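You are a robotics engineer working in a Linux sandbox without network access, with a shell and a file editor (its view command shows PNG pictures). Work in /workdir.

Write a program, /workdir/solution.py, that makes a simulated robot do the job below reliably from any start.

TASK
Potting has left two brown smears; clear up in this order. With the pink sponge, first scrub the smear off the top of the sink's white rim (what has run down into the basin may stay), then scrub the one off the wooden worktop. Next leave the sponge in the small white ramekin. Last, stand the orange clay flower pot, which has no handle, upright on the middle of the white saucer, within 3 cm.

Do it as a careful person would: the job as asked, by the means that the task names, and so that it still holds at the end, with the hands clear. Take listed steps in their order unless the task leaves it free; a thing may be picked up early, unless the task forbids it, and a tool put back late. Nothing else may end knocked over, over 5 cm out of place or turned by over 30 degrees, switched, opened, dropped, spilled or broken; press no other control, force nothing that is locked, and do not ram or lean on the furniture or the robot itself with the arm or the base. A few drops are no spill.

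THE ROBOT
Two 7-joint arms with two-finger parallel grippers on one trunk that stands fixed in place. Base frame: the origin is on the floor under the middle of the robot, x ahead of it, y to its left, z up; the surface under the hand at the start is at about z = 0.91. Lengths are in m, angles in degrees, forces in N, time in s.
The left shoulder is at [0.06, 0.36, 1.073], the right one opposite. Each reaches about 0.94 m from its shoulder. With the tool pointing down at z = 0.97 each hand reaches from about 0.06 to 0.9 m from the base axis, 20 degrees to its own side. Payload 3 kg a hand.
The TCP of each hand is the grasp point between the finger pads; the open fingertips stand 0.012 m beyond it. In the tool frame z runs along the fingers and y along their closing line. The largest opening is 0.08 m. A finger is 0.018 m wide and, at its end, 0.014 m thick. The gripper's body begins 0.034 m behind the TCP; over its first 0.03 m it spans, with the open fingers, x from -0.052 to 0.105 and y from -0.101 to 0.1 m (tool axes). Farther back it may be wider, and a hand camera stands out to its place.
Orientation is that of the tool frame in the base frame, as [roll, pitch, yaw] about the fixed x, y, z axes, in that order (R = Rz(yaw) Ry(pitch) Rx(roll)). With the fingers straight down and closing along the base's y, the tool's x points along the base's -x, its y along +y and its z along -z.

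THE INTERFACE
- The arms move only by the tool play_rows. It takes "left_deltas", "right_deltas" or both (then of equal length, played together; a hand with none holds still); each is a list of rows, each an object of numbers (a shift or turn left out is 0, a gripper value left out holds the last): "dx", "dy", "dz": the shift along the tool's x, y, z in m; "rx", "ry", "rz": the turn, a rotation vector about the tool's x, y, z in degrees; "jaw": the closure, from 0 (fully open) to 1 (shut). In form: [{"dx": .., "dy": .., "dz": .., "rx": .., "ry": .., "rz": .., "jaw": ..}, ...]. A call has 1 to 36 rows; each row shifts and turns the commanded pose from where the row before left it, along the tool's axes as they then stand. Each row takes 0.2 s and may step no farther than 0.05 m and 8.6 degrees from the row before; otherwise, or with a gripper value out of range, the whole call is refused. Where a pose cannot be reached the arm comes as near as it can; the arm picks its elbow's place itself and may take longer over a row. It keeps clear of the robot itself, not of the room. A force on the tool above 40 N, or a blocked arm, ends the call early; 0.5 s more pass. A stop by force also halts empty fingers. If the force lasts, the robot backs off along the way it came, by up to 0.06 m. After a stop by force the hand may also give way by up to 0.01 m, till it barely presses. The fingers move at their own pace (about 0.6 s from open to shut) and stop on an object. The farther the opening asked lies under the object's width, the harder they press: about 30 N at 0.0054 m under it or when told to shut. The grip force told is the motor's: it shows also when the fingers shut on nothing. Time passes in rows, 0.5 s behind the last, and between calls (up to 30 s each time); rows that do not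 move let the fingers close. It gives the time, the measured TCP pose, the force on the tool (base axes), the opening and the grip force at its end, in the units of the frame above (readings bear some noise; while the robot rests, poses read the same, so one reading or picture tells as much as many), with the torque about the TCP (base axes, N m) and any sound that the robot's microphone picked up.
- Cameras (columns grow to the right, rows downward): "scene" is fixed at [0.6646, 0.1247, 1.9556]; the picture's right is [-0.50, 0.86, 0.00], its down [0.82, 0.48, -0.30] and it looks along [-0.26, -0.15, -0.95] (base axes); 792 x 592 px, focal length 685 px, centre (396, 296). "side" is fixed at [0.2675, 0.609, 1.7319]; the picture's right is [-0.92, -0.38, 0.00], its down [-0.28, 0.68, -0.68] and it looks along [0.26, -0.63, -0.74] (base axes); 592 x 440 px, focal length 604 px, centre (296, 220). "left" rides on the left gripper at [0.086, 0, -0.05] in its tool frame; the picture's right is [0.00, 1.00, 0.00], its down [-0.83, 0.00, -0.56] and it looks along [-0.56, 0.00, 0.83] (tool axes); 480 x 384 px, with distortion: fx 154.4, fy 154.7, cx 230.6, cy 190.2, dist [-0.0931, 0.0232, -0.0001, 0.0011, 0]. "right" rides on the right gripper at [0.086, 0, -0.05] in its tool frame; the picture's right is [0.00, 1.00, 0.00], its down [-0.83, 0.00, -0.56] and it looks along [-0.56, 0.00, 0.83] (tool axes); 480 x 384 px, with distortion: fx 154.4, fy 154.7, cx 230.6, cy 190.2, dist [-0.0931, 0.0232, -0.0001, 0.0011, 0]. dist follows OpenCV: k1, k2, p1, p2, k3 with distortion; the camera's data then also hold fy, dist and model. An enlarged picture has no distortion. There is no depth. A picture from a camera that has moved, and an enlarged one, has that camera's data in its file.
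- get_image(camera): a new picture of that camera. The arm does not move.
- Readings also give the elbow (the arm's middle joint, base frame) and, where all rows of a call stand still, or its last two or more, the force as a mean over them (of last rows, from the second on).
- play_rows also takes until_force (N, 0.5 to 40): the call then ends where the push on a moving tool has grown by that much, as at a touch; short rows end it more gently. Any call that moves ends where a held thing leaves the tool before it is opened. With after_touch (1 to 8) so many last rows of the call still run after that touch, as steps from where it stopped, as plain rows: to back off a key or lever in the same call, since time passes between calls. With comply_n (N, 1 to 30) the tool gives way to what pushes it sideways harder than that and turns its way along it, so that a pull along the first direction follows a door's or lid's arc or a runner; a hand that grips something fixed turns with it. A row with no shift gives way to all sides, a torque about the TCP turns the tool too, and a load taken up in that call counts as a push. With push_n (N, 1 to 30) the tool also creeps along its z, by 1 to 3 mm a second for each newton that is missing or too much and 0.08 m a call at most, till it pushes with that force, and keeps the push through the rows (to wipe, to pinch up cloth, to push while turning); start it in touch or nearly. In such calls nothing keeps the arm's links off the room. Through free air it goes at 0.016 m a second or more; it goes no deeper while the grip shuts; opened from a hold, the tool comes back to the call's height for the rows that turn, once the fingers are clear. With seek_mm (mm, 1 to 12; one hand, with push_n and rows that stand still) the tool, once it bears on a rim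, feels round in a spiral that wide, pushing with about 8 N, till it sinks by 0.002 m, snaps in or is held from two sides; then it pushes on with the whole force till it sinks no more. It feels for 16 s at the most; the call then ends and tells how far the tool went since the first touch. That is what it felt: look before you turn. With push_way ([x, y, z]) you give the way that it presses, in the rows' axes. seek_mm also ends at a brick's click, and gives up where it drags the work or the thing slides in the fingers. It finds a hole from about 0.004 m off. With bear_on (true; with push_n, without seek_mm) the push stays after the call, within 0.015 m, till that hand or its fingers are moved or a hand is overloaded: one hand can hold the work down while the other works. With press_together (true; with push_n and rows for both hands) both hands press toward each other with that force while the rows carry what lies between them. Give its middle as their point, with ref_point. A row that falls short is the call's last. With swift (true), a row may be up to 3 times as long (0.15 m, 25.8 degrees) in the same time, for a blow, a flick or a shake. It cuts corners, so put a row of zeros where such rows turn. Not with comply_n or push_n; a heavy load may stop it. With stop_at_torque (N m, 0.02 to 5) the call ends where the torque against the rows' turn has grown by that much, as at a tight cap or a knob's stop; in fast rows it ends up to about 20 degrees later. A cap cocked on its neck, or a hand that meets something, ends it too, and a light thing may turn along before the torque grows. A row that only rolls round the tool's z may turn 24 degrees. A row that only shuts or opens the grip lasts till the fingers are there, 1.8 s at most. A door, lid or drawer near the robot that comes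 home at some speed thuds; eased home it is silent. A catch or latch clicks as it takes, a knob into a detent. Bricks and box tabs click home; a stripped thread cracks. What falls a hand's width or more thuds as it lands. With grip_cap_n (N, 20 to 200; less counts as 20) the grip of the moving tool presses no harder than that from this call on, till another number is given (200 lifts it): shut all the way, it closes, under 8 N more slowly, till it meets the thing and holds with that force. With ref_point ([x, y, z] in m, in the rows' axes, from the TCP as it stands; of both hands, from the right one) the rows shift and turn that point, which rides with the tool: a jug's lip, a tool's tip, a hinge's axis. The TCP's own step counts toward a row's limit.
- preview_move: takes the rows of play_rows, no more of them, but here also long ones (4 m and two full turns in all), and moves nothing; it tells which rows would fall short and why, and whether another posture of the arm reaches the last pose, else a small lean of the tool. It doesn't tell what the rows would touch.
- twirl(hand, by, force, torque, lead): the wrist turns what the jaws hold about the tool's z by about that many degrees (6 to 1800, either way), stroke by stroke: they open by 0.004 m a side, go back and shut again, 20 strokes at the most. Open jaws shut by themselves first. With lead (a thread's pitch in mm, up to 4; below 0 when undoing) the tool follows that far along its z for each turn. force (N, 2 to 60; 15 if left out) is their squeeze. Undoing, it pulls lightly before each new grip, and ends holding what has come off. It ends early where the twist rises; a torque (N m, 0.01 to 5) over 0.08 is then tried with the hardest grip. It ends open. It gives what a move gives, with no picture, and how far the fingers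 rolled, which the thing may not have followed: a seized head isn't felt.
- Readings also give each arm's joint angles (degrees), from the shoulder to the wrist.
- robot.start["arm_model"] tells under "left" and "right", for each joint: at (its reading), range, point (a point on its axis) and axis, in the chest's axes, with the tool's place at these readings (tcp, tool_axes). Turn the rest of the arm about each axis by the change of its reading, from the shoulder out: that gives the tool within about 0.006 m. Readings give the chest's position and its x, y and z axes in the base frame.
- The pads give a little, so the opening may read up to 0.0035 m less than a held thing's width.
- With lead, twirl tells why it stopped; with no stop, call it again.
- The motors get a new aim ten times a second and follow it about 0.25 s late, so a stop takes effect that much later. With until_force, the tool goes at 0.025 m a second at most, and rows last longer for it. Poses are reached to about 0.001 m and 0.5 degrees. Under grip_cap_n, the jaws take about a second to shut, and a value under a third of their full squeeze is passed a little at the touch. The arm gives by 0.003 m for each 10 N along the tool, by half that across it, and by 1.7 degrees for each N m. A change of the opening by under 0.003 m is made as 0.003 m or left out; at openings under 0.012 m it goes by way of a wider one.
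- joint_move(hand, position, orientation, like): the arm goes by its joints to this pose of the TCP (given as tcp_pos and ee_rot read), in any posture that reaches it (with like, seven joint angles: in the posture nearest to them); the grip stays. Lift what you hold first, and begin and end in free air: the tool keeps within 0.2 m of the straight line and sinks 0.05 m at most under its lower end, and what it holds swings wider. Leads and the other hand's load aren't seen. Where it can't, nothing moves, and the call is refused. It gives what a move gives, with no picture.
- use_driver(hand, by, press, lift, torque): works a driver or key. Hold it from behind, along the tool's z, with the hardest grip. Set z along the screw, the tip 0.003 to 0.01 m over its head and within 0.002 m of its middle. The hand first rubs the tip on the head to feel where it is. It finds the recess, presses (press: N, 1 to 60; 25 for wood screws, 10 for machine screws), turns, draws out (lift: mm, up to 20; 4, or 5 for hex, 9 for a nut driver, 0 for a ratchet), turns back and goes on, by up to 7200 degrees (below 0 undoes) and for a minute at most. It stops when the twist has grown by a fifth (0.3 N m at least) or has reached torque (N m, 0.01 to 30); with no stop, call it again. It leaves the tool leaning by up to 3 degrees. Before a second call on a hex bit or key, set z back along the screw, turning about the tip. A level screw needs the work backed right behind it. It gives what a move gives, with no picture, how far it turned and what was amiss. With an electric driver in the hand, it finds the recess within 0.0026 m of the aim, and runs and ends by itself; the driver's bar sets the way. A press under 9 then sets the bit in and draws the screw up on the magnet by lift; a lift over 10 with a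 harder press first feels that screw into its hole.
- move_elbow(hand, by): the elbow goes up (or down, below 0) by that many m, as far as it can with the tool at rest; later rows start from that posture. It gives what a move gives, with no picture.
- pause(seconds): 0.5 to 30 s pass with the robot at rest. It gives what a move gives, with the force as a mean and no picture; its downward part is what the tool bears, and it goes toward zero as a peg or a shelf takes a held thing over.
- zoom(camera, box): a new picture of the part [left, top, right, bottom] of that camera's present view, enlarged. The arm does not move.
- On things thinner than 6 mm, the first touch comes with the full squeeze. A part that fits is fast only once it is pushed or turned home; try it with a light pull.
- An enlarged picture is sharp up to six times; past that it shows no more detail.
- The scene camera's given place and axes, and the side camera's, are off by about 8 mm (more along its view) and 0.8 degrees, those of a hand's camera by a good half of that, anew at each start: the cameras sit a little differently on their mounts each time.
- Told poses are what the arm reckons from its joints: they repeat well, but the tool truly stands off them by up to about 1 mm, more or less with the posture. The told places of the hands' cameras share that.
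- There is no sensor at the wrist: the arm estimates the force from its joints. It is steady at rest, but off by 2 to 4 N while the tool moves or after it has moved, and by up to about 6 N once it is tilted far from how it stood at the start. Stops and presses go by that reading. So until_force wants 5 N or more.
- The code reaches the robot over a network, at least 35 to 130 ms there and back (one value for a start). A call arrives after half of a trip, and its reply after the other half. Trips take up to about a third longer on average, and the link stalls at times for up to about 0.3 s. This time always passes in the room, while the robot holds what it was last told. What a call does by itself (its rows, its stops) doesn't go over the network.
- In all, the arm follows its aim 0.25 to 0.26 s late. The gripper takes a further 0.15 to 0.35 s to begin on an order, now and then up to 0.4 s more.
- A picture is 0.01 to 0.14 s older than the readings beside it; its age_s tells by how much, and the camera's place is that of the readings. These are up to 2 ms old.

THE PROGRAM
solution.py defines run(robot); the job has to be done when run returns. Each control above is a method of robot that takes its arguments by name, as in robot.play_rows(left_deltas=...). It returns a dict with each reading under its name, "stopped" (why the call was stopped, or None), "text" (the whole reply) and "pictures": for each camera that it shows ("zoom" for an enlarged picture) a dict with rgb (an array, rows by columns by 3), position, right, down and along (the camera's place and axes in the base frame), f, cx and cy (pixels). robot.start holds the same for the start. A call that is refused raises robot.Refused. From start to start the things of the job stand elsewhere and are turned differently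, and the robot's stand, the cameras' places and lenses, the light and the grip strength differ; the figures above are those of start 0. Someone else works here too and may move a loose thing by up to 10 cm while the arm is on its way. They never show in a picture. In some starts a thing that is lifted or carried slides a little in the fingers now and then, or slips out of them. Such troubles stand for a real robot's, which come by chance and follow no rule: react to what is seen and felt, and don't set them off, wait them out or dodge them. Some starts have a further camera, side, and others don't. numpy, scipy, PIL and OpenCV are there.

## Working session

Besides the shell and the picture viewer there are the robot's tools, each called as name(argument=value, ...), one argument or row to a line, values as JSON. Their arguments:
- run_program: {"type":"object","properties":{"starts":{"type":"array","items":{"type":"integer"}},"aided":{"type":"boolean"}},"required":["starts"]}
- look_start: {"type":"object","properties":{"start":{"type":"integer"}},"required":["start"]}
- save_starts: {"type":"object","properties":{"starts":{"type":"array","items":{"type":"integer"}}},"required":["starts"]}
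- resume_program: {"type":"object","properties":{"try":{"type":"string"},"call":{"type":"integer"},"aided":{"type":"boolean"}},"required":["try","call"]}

Start 0 reads:
clock: 0.0
left_tcp_pos: [0.5446, 0.2631, 1.25]
left_ee_rot: [-180.0, 0.0, 180.0]
left_force: [0.0, 0.0, 0.0]
left_moment: [0.0, 0.0, 0.0]
left_opening: 0.08
left_grip_force: 0.0
left_joint angles: [5.7, -11.5, 5.0, 105.1, 1.0, 86.4, 10.5]
left_elbow: [0.0771, 0.351, 1.3991]
right_tcp_pos: [0.552, -0.2105, 1.2174]
right_ee_rot: [180.0, 0.0, 179.9]
right_force: [0.0, 0.0, 0.0]
right_moment: [0.0, 0.0, 0.0]
right_opening: 0.08
right_grip_force: 0.1
right_joint angles: [11.1, -8.6, 5.4, 106.8, 0.8, 81.8, 16.3]
right_elbow: [0.0921, -0.3458, 1.3981]
chest position: [-0.0001, -0.0001, 1.073]
chest axes: [[1.0, -0.0002, 0.0], [0.0002, 1.0, 0.0], [0.0, 0.0, 1.0]]
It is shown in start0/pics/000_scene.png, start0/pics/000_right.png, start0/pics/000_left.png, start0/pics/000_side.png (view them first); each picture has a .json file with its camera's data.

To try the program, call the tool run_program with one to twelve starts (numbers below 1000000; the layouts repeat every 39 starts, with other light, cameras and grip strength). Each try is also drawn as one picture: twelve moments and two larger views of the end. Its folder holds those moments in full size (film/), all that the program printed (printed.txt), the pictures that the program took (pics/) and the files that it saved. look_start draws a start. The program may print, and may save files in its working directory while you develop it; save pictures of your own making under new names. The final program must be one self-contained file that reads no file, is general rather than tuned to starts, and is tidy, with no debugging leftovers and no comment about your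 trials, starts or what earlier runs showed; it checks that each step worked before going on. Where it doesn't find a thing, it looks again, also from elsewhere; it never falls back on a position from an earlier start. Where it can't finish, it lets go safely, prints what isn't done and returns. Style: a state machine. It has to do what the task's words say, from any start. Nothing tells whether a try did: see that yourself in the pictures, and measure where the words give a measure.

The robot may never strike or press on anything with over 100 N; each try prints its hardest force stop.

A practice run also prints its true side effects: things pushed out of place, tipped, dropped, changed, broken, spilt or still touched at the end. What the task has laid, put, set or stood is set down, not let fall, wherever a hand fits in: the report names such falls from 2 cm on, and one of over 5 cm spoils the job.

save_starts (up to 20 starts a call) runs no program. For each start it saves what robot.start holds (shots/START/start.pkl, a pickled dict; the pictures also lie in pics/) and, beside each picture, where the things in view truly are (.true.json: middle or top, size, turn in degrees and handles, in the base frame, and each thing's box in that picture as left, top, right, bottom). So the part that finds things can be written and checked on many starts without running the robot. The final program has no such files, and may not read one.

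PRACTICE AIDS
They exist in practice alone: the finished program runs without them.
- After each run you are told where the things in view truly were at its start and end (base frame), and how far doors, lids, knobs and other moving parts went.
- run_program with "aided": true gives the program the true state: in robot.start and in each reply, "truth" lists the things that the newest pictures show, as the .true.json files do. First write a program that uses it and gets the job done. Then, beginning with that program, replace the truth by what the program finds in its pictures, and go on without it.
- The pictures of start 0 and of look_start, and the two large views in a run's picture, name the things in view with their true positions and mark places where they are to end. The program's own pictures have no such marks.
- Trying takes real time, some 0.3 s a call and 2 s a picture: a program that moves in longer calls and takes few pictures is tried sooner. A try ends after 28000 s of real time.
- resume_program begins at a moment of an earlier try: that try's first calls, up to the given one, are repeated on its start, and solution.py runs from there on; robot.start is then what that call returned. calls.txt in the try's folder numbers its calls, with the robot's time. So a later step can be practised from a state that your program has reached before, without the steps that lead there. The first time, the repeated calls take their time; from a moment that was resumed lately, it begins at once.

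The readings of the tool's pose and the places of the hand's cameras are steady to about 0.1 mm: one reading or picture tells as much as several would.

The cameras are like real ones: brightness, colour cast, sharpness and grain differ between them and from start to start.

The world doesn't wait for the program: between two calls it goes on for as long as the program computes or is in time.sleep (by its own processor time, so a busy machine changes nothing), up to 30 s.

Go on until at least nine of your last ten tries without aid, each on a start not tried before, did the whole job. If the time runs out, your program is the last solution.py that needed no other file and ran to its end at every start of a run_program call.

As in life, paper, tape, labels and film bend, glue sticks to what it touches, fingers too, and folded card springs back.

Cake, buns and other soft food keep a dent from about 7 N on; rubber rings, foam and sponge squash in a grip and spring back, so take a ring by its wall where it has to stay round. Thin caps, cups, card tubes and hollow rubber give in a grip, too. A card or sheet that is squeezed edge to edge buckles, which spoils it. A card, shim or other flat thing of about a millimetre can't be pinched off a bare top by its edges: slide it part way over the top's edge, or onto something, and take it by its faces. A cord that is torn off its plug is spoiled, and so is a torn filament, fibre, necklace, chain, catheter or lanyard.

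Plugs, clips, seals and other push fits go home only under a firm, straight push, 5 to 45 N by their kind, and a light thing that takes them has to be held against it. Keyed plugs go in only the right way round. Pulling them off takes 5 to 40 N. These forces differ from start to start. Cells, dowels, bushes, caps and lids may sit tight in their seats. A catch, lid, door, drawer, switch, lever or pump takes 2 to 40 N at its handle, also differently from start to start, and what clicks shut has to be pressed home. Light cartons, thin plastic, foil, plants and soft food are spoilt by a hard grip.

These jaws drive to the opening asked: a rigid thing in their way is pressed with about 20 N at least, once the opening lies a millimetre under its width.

```bash
cd /workdir; ls -laR . | head -50; for f in start0/pics/*.json; do echo $f; cat $f; echo; done; nproc; python3 -c "import numpy,scipy,cv2,PIL;print(numpy.__version__,scipy.__version__,cv2.__version__,PIL.__version__)"
```

```text
.:
total 16
drwxr-xr-x  4 agent agent 4096 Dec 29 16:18 .
drwxr-xr-x 22 root  root  4096 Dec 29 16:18 ..
drwxr-xr-x  2 agent agent 4096 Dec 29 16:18 pics
drwxr-xr-x  3 agent agent 4096 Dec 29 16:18 start0

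./pics:
total 8
drwxr-xr-x 2 agent agent 4096 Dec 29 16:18 .
drwxr-xr-x 4 agent agent 4096 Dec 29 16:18 ..

./start0:
total 12
drwxr-xr-x 3 agent agent 4096 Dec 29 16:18 .
drwxr-xr-x 4 agent agent 4096 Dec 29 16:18 ..
drwxr-xr-x 2 agent agent 4096 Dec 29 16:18 pics

./start0/pics:
total 1760
drwxr-xr-x 2 agent agent   4096 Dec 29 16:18 .
drwxr-xr-x 3 agent agent   4096 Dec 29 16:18 ..
-rw-r--r-- 1 agent agent    274 Jan  1  1970 000_left.json
-rw-r--r-- 1 agent agent 287218 Jan  1  1970 000_left.png
-rw-r--r-- 1 agent agent    272 Jan  1  1970 000_right.json
-rw-r--r-- 1 agent agent 296490 Jan  1  1970 000_right.png
-rw-r--r-- 1 agent agent    197 Jan  1  1970 000_scene.json
-rw-r--r-- 1 agent agent 775281 Jan  1  1970 000_scene.png
-rw-r--r-- 1 agent agent    198 Jan  1  1970 000_side.json
-rw-r--r-- 1 agent agent 408262 Jan  1  1970 000_side.png
start0/pics/000_left.json
{"position": [0.4587, 0.2626, 1.301], "right": [0.0006, 1.0, 0.0001], "down": [0.8273, -0.0006, 0.5617], "along": [0.5617, -0.0003, -0.8273], "f": 154.4, "cx": 230.6, "cy": 190.2, "fy": 154.7, "dist": [-0.0931, 0.0232, -0.0001, 0.0011, 0], "model": "radial", "age_s": 0.044}
start0/pics/000_right.json
{"position": [0.4659, -0.21, 1.2673], "right": [0.002, 1.0, 0.0007], "down": [0.8276, -0.002, 0.5613], "along": [0.5613, -0.0006, -0.8276], "f": 154.4, "cx": 230.6, "cy": 190.2, "fy": 154.7, "dist": [-0.0931, 0.0232, -0.0001, 0.0011, 0], "model": "radial", "age_s": 0.033}
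start0/pics/000_scene.json
{"position": [0.6646, 0.1247, 1.9556], "right": [-0.5024, 0.8647, 0.0], "down": [0.8249, 0.4792, -0.2998], "along": [-0.2592, -0.1506, -0.954], "f": 684.7, "cx": 396.0, "cy": 296.0, "age_s": 0.048}
start0/pics/000_side.json
{"position": [0.2675, 0.609, 1.7319], "right": [-0.9248, -0.3804, 0.0], "down": [-0.2801, 0.6808, -0.6768], "along": [0.2575, -0.6259, -0.7362], "f": 604.4, "cx": 296.0, "cy": 220.0, "age_s": 0.039}
2
2.3.5 1.16.1 4.12.0 12.3.0
```

View /workdir/start0/pics/000_scene.png

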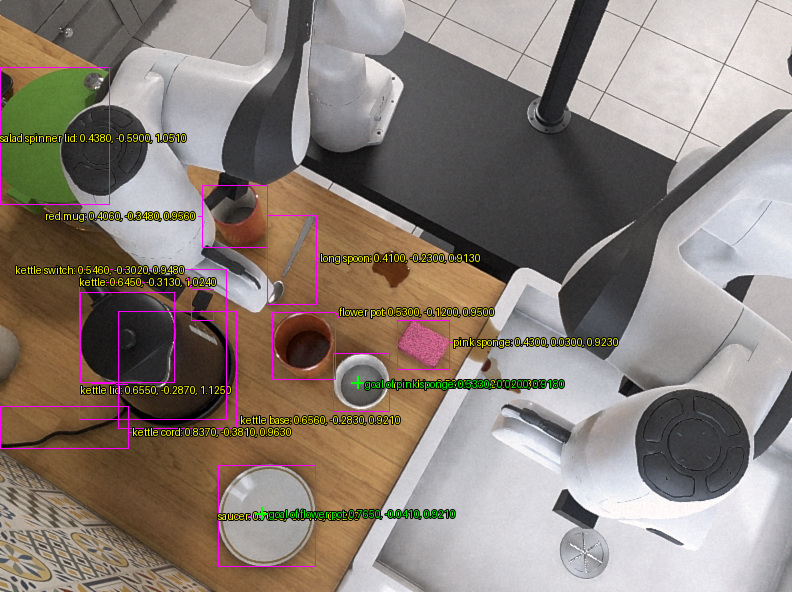

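View /workdir/start0/pics/000_side.png

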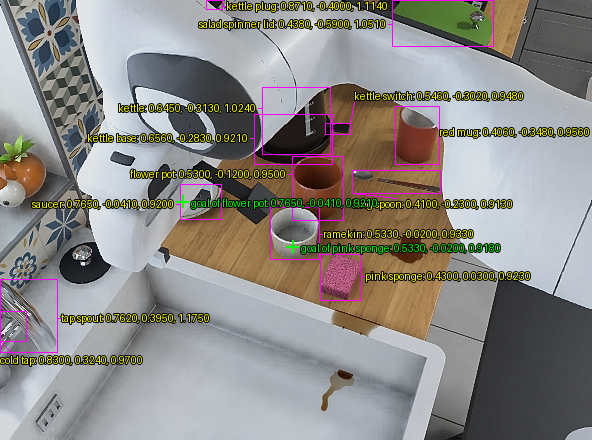

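View /workdir/start0/pics/000_left.png

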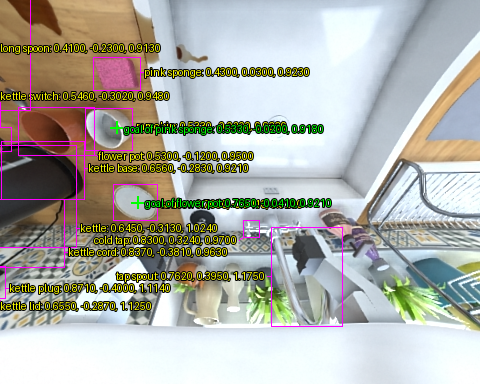

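View /workdir/start0/pics/000_right.png

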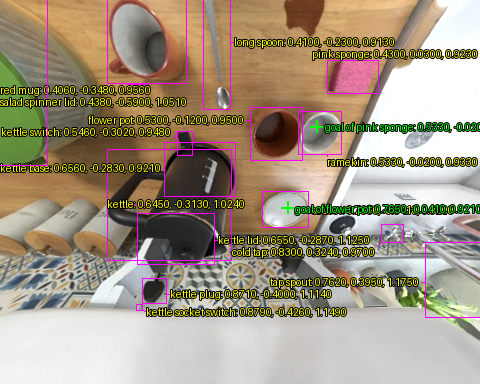

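save_starts(
  starts=[0,1,2,3,4,5,6,7,8,9,10,11,12,13,14,15,16,17,18,19],
)

```text
shots/0: start.pkl, pics/000_scene.true.json, pics/000_right.true.json, pics/000_left.true.json, pics/000_side.true.json
shots/1: start.pkl, pics/000_scene.true.json, pics/000_right.true.json, pics/000_left.true.json, pics/000_side.true.json
shots/2: start.pkl, pics/000_scene.true.json, pics/000_right.true.json, pics/000_left.true.json, pics/000_side.true.json
shots/3: start.pkl, pics/000_scene.true.json, pics/000_right.true.json, pics/000_left.true.json, pics/000_side.true.json
shots/4: start.pkl, pics/000_scene.true.json, pics/000_right.true.json, pics/000_left.true.json, pics/000_side.true.json
shots/5: start.pkl, pics/000_scene.true.json, pics/000_right.true.json, pics/000_left.true.json, pics/000_side.true.json
shots/6: start.pkl, pics/000_scene.true.json, pics/000_right.true.json, pics/000_left.true.json, pics/000_side.true.json
shots/7: start.pkl, pics/000_scene.true.json, pics/000_right.true.json, pics/000_left.true.json, pics/000_side.true.json
shots/8: start.pkl, pics/000_scene.true.json, pics/000_right.true.json, pics/000_left.true.json, pics/000_side.true.json
shots/9: start.pkl, pics/000_scene.true.json, pics/000_right.true.json, pics/000_left.true.json, pics/000_side.true.json
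shots/10: start.pkl, pics/000_scene.true.json, pics/000_right.true.json, pics/000_left.true.json, pics/000_side.true.json
shots/11: start.pkl, pics/000_scene.true.json, pics/000_right.true.json, pics/000_left.true.json, pics/000_side.true.json
shots/12: start.pkl, pics/000_scene.true.json, pics/000_right.true.json, pics/000_left.true.json, pics/000_side.true.json
shots/13: start.pkl, pics/000_scene.true.json, pics/000_right.true.json, pics/000_left.true.json, pics/000_side.true.json
shots/14: start.pkl, pics/000_scene.true.json, pics/000_right.true.json, pics/000_left.true.json, pics/000_side.true.json
shots/15: start.pkl, pics/000_scene.true.json, pics/000_right.true.json, pics/000_left.true.json, pics/000_side.true.json
shots/16: start.pkl, pics/000_scene.true.json, pics/000_right.true.json, pics/000_left.true.json, pics/000_side.true.json
shots/17: start.pkl, pics/000_scene.true.json, pics/000_right.true.json, pics/000_left.true.json, pics/000_side.true.json
shots/18: start.pkl, pics/000_scene.true.json, pics/000_right.true.json, pics/000_left.true.json, pics/000_side.true.json
shots/19: start.pkl, pics/000_scene.true.json, pics/000_right.true.json, pics/000_left.true.json, pics/000_side.true.json
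```

```bash
cd /workdir; ls -R shots/0 shots/1; cat shots/0/pics/000_scene.true.json; echo; python3 -c "
import pickle
d=pickle.load(open('shots/0/start.pkl','rb'))
for k,v in d.items():
    if k=='pictures':
        for c,p in v.items(): print(c,{a:(b.shape if a=='rgb' else b) for a,b in p.items()})
    else: print(k,':',v)
"
```

```text
shots/0:
pics
start.pkl

shots/0/pics:
000_left.json
000_left.png
000_left.true.json
000_right.json
000_right.png
000_right.true.json
000_scene.json
000_scene.png
000_scene.true.json
000_side.json
000_side.png
000_side.true.json

shots/1:
pics
start.pkl

shots/1/pics:
000_left.json
000_left.png
000_left.true.json
000_right.json
000_right.png
000_right.true.json
000_scene.json
000_scene.png
000_scene.true.json
000_side.json
000_side.png
000_side.true.json
{"time_s": 0.0, "things": [{"name": "pink sponge", "centre": [0.43, 0.03, 0.923], "corners": [[0.453, -0.003, 0.924], [0.453, 0.063, 0.924], [0.407, 0.063, 0.924], [0.407, -0.003, 0.924]], "top_z": 0.935, "box": [397, 320, 449, 369]}, {"name": "ramekin", "centre": [0.533, -0.02, 0.933], "size": [0.084, 0.084, 0.045], "yaw": 178.0, "tilt": 0, "foot_top_z": [0.91, 0.955], "box": [333, 353, 389, 411]}, {"name": "flower pot", "centre": [0.53, -0.12, 0.95], "size": [0.09, 0.09, 0.08], "yaw": -90.0, "tilt": 0, "foot_top_z": [0.91, 0.99], "box": [272, 312, 335, 379]}, {"name": "saucer", "centre": [0.765, -0.041, 0.92], "size": [0.14, 0.14, 0.021], "yaw": 99.0, "tilt": 0, "foot_top_z": [0.91, 0.931], "box": [218, 465, 315, 566]}, {"name": "kettle lid", "centre": [0.655, -0.287, 1.125], "handles": [[0.66, -0.271, 1.148]], "moves": "turns", "axis": [0.94, -0.34, 0.0], "pivot": [0.635, -0.341, 1.125], "now": -0.0, "shut_open": [0.0, 82.0], "box": [80, 292, 174, 382]}, {"name": "kettle", "centre":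 [0.645, -0.313, 1.024], "size": [0.219, 0.156, 0.196], "yaw": -110.0, "tilt": 0, "foot_top_z": [0.926, 1.122], "handles": [[0.613, -0.401, 1.039]], "box": [79, 269, 226, 419]}, {"name": "tap spout", "centre": [0.762, 0.395, 1.175], "handles": [[0.745, 0.395, 1.245]], "moves": "turns", "axis": [0.0, 0.0, 1.0], "pivot": [0.83, 0.395, 1.02], "now": 0.0, "shut_open": [-50.0, 50.0]}, {"name": "kettle switch", "centre": [0.546, -0.302, 0.948], "handles": [[0.541, -0.303, 0.952]], "moves": "turns", "axis": [0.17, -0.99, 0.0], "pivot": [0.585, -0.296, 0.948], "now": 0.0, "shut_open": [0.0, 14.0], "box": [191, 289, 213, 320]}, {"name": "kettle base", "centre": [0.656, -0.283, 0.921], "size": [0.179, 0.179, 0.023], "yaw": -110.0, "tilt": 0, "foot_top_z": [0.91, 0.933], "box": [118, 311, 236, 428]}, {"name": "red mug", "centre": [0.406, -0.348, 0.956], "size": [0.117, 0.078, 0.092], "yaw": -70.0, "tilt": 0, "foot_top_z": [0.91, 1.002], "handles": [[0.424, -0.396, 0.962]], "box": [202, 185, 267, 247]}, {"name": "long spoon", "centre": [0.41, -0.23, 0.913], "size": [0.027, 0.17, 0.006], "yaw": -82.0, "tilt": 0, "foot_top_z": [0.91, 0.916], "box": [267, 215, 316, 304]}, {"name": "kettle plug", "centre": [0.871, -0.4, 1.114], "size": [0.047, 0.045, 0.022], "yaw": -90.0, "tilt": 90, "foot_top_z": [1.092, 1.137]}, {"name": "kettle socket switch", "centre": [0.879, -0.426, 1.149], "handles": [[0.875, -0.426, 1.149]], "moves": "turns", "axis": [0.0, -1.0, 0.0], "pivot": [0.882, -0.426, 1.15], "now": 9.0, "shut_open": [-9.0, 9.0]}, {"name": "cold tap", "centre": [0.83, 0.324, 0.97], "handles": [[0.83, 0.317, 0.97]], "moves": "turns", "axis": [0.0, -1.0, 0.0], "pivot": [0.83, 0.335, 0.97], "now": 0.0, "shut_open": [0.0, 90.0]}, {"name": "kettle cord", "centre": [0.837, -0.381, 0.963], "corners":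 [[0.873, -0.407, 1.007], [0.742, -0.315, 0.92], [0.742, -0.315, 0.92], [0.871, -0.41, 0.971]], "top_z": 1.086, "box": [0, 406, 128, 448]}, {"name": "salad spinner lid", "centre": [0.438, -0.59, 1.051], "handles": [[0.36, -0.59, 1.081]], "moves": "turns", "axis": [0.0, 1.0, 0.0], "pivot": [0.56, -0.59, 1.046], "now": -0.0, "shut_open": [0.0, 100.0], "box": [0, 67, 109, 204]}]}
stopped : None
text : clock: 0.0
left_tcp_pos: [0.5446, 0.2631, 1.25]
left_ee_rot: [-180.0, 0.0, 180.0]
left_force: [0.0, 0.0, 0.0]
left_moment: [0.0, 0.0, 0.0]
left_opening: 0.08
left_grip_force: 0.0
left_joint angles: [5.7, -11.5, 5.0, 105.1, 1.0, 86.4, 10.5]
left_elbow: [0.0771, 0.351, 1.3991]
right_tcp_pos: [0.552, -0.2105, 1.2174]
right_ee_rot: [180.0, 0.0, 179.9]
right_force: [0.0, 0.0, 0.0]
right_moment: [0.0, 0.0, 0.0]
right_opening: 0.08
right_grip_force: 0.1
right_joint angles: [11.1, -8.6, 5.4, 106.8, 0.8, 81.8, 16.3]
right_elbow: [0.0921, -0.3458, 1.3981]
chest position: [-0.0001, -0.0001, 1.073]
chest axes: [[1.0, -0.0002, 0.0], [0.0002, 1.0, 0.0], [0.0, 0.0, 1.0]]
clock : 0.0
left_tcp_pos : [0.5446, 0.2631, 1.25]
left_ee_rot : [-180.0, 0.0, 180.0]
left_force : [0.0, 0.0, 0.0]
left_moment : [0.0, 0.0, 0.0]
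left_opening : 0.08
left_grip_force : 0.0
left_joint angles : [5.7, -11.5, 5.0, 105.1, 1.0, 86.4, 10.5]
left_elbow : [0.0771, 0.351, 1.3991]
right_tcp_pos : [0.552, -0.2105, 1.2174]
right_ee_rot : [180.0, 0.0, 179.9]
right_force : [0.0, 0.0, 0.0]
right_moment : [0.0, 0.0, 0.0]
right_opening : 0.08
right_grip_force : 0.1
right_joint angles : [11.1, -8.6, 5.4, 106.8, 0.8, 81.8, 16.3]
right_elbow : [0.0921, -0.3458, 1.3981]
chest position : [-0.0001, -0.0001, 1.073]
chest axes : [[1.0, -0.0002, 0.0], [0.0002, 1.0, 0.0], [0.0, 0.0, 1.0]]
scene {'position': array([0.6646, 0.1247, 1.9556]), 'right': array([-0.5024,  0.8647,  0.    ]), 'down': array([ 0.8249,  0.4792, -0.2998]), 'along': array([-0.2592, -0.1506, -0.954 ]), 'f': 684.7, 'cx': 396.0, 'cy': 296.0, 'age_s': 0.048, 'rgb': (592, 792, 3)}
right {'position': array([ 0.4659, -0.21  ,  1.2673]), 'right': array([2.e-03, 1.e+00, 7.e-04]), 'down': array([ 0.8276, -0.002 ,  0.5613]), 'along': array([ 5.613e-01, -6.000e-04, -8.276e-01]), 'f': 154.4, 'cx': 230.6, 'cy': 190.2, 'fy': 154.7, 'dist': array([-0.0931,  0.0232, -0.0001,  0.0011,  0.    ]), 'model': 'radial', 'age_s': 0.033, 'rgb': (384, 480, 3)}
left {'position': array([0.4587, 0.2626, 1.301 ]), 'right': array([6.e-04, 1.e+00, 1.e-04]), 'down': array([ 8.273e-01, -6.000e-04,  5.617e-01]), 'along': array([ 5.617e-01, -3.000e-04, -8.273e-01]), 'f': 154.4, 'cx': 230.6, 'cy': 190.2, 'fy': 154.7, 'dist': array([-0.0931,  0.0232, -0.0001,  0.0011,  0.    ]), 'model': 'radial', 'age_s': 0.044, 'rgb': (384, 480, 3)}
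side {'position': array([0.2675, 0.609 , 1.7319]), 'right': array([-0.9248, -0.3804,  0.    ]), 'down': array([-0.2801,  0.6808, -0.6768]), 'along': array([ 0.2575, -0.6259, -0.7362]), 'f': 604.4, 'cx': 296.0, 'cy': 220.0, 'age_s': 0.039, 'rgb': (440, 592, 3)}
arm_model : {'left': {'at': [5.68, -11.53, 4.96, 105.12, 1.01, 86.36, 10.49], 'range': [[-164.0, 164.0], [-99.0, 99.0], [-164.0, 164.0], [6.0, 174.0], [-164.0, 164.0], [-33.0, 179.0], [-209.0, 119.0]], 'point': [[0.06, 0.36, 0.0], [0.06, 0.36, 0.0], [-0.0029, 0.3662, 0.3096], [0.0766, 0.3512, 0.3261], [0.4583, 0.2792, 0.384], [0.4583, 0.2792, 0.384], [0.5448, 0.2631, 0.2771]], 'axis': [[0.0, 0.0, -1.0], [0.0989, 0.9951, 0.0], [0.1989, -0.0198, -0.9798], [0.1828, 0.983, 0.0173], [-0.9814, 0.1814, 0.0634], [0.1818, 0.9833, -0.0002], [-0.0001, 0.0003, 1.0]], 'slides': [False, False, False, False, False, False, False], 'tcp': [0.5449, 0.2631, 0.1771], 'tool_axes': [[-1.0, -0.0003, -0.0001], [-0.0003, 1.0, -0.0003], [0.0001, -0.0003, -1.0]]}, 'right': {'at': [11.09, -8.6, 5.36, 106.79, 0.82, 81.78, 16.32], 'range': [[-164.0, 164.0], [-99.0, 99.0], [-164.0, 164.0], [6.0, 174.0], [-164.0, 164.0], [-33.0, 179.0], [-209.0, 119.0]], 'point': [[0.06, -0.36, 0.0], [0.06, -0.36, 0.0], [0.0136, -0.3691, 0.3124], [0.0919, -0.3459, 0.3247], [0.4677, -0.235, 0.3514], [0.4677, -0.235, 0.3514], [0.5521, -0.2103, 0.2444]], 'axis': [[0.0, 0.0, 1.0], [-0.1923, 0.9813, 0.0], [-0.1467, -0.0288, 0.9888], [-0.2821, 0.9593, -0.014], [0.9501, 0.2773, -0.1431], [-0.2802, 0.9599, 0.0002], [-0.0001, 0.0002, -1.0]], 'slides': [False, False, False, False, False, False, False], 'tcp': [0.5521, -0.2103, 0.1444], 'tool_axes': [[-1.0, 0.0008, 0.0001], [0.0008, 1.0, 0.0002], [-0.0001, 0.0002, -1.0]]}}
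```

save_starts(
  starts=[20,21,22,23,24,25,26,27,28,29,30,31,32,33,34,35,36,37,38,39],
)

```text
shots/20: start.pkl, pics/000_scene.true.json, pics/000_right.true.json, pics/000_left.true.json, pics/000_side.true.json
shots/21: start.pkl, pics/000_scene.true.json, pics/000_right.true.json, pics/000_left.true.json, pics/000_side.true.json
shots/22: start.pkl, pics/000_scene.true.json, pics/000_right.true.json, pics/000_left.true.json, pics/000_side.true.json
shots/23: start.pkl, pics/000_scene.true.json, pics/000_right.true.json, pics/000_left.true.json, pics/000_side.true.json
shots/24: start.pkl, pics/000_scene.true.json, pics/000_right.true.json, pics/000_left.true.json, pics/000_side.true.json
shots/25: start.pkl, pics/000_scene.true.json, pics/000_right.true.json, pics/000_left.true.json, pics/000_side.true.json
shots/26: start.pkl, pics/000_scene.true.json, pics/000_right.true.json, pics/000_left.true.json, pics/000_side.true.json
shots/27: start.pkl, pics/000_scene.true.json, pics/000_right.true.json, pics/000_left.true.json, pics/000_side.true.json
shots/28: start.pkl, pics/000_scene.true.json, pics/000_right.true.json, pics/000_left.true.json, pics/000_side.true.json
shots/29: start.pkl, pics/000_scene.true.json, pics/000_right.true.json, pics/000_left.true.json, pics/000_side.true.json
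shots/30: start.pkl, pics/000_scene.true.json, pics/000_right.true.json, pics/000_left.true.json, pics/000_side.true.json
shots/31: start.pkl, pics/000_scene.true.json, pics/000_right.true.json, pics/000_left.true.json, pics/000_side.true.json
shots/32: start.pkl, pics/000_scene.true.json, pics/000_right.true.json, pics/000_left.true.json, pics/000_side.true.json
shots/33: start.pkl, pics/000_scene.true.json, pics/000_right.true.json, pics/000_left.true.json, pics/000_side.true.json
shots/34: start.pkl, pics/000_scene.true.json, pics/000_right.true.json, pics/000_left.true.json, pics/000_side.true.json
shots/35: start.pkl, pics/000_scene.true.json, pics/000_right.true.json, pics/000_left.true.json, pics/000_side.true.json
shots/36: start.pkl, pics/000_scene.true.json, pics/000_right.true.json, pics/000_left.true.json, pics/000_side.true.json
shots/37: start.pkl, pics/000_scene.true.json, pics/000_right.true.json, pics/000_left.true.json, pics/000_side.true.json
shots/38: start.pkl, pics/000_scene.true.json, pics/000_right.true.json, pics/000_left.true.json, pics/000_side.true.json
shots/39: start.pkl, pics/000_scene.true.json, pics/000_right.true.json, pics/000_left.true.json, pics/000_side.true.json
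```

```bash
cd /workdir; mkdir -p dev view; cat > dev/mont.py <<'E'
import sys,pickle,cv2,numpy as np
def mont(imgs,cols,w,labels=None):
    out=[]
    h=None
    for i,im in enumerate(imgs):
        if h is None: h=int(im.shape[0]*w/im.shape[1])
        t=cv2.resize(im,(w,h),interpolation=cv2.INTER_AREA if im.shape[1]>w else cv2.INTER_CUBIC)
        if labels: cv2.putText(t,str(labels[i]),(4,18),0,0.6,(0,255,255),2)
        out.append(t)
    while len(out)%cols: out.append(np.zeros_like(out[0]))
    return np.vstack([np.hstack(out[i:i+cols]) for i in range(0,len(out),cols)])
if __name__=='__main__':
    cam=sys.argv[1]; ids=list(range(int(sys.argv[2]),int(sys.argv[3])))
    ims=[];lab=[]
    for s in ids:
        d=pickle.load(open(f'shots/{s}/start.pkl','rb'))
        if cam in d['pictures']:
            ims.append(d['pictures'][cam]['rgb'][:,:,::-1].copy());lab.append(s)
    cv2.imwrite(f'view/m_{cam}_{ids[0]}.png',mont(ims,int(sys.argv[4]),int(sys.argv[5]),lab))
E
python3 dev/mont.py scene 0 9 3 660; python3 dev/mont.py scene 9 18 3 660
```

```text
(no output)
```

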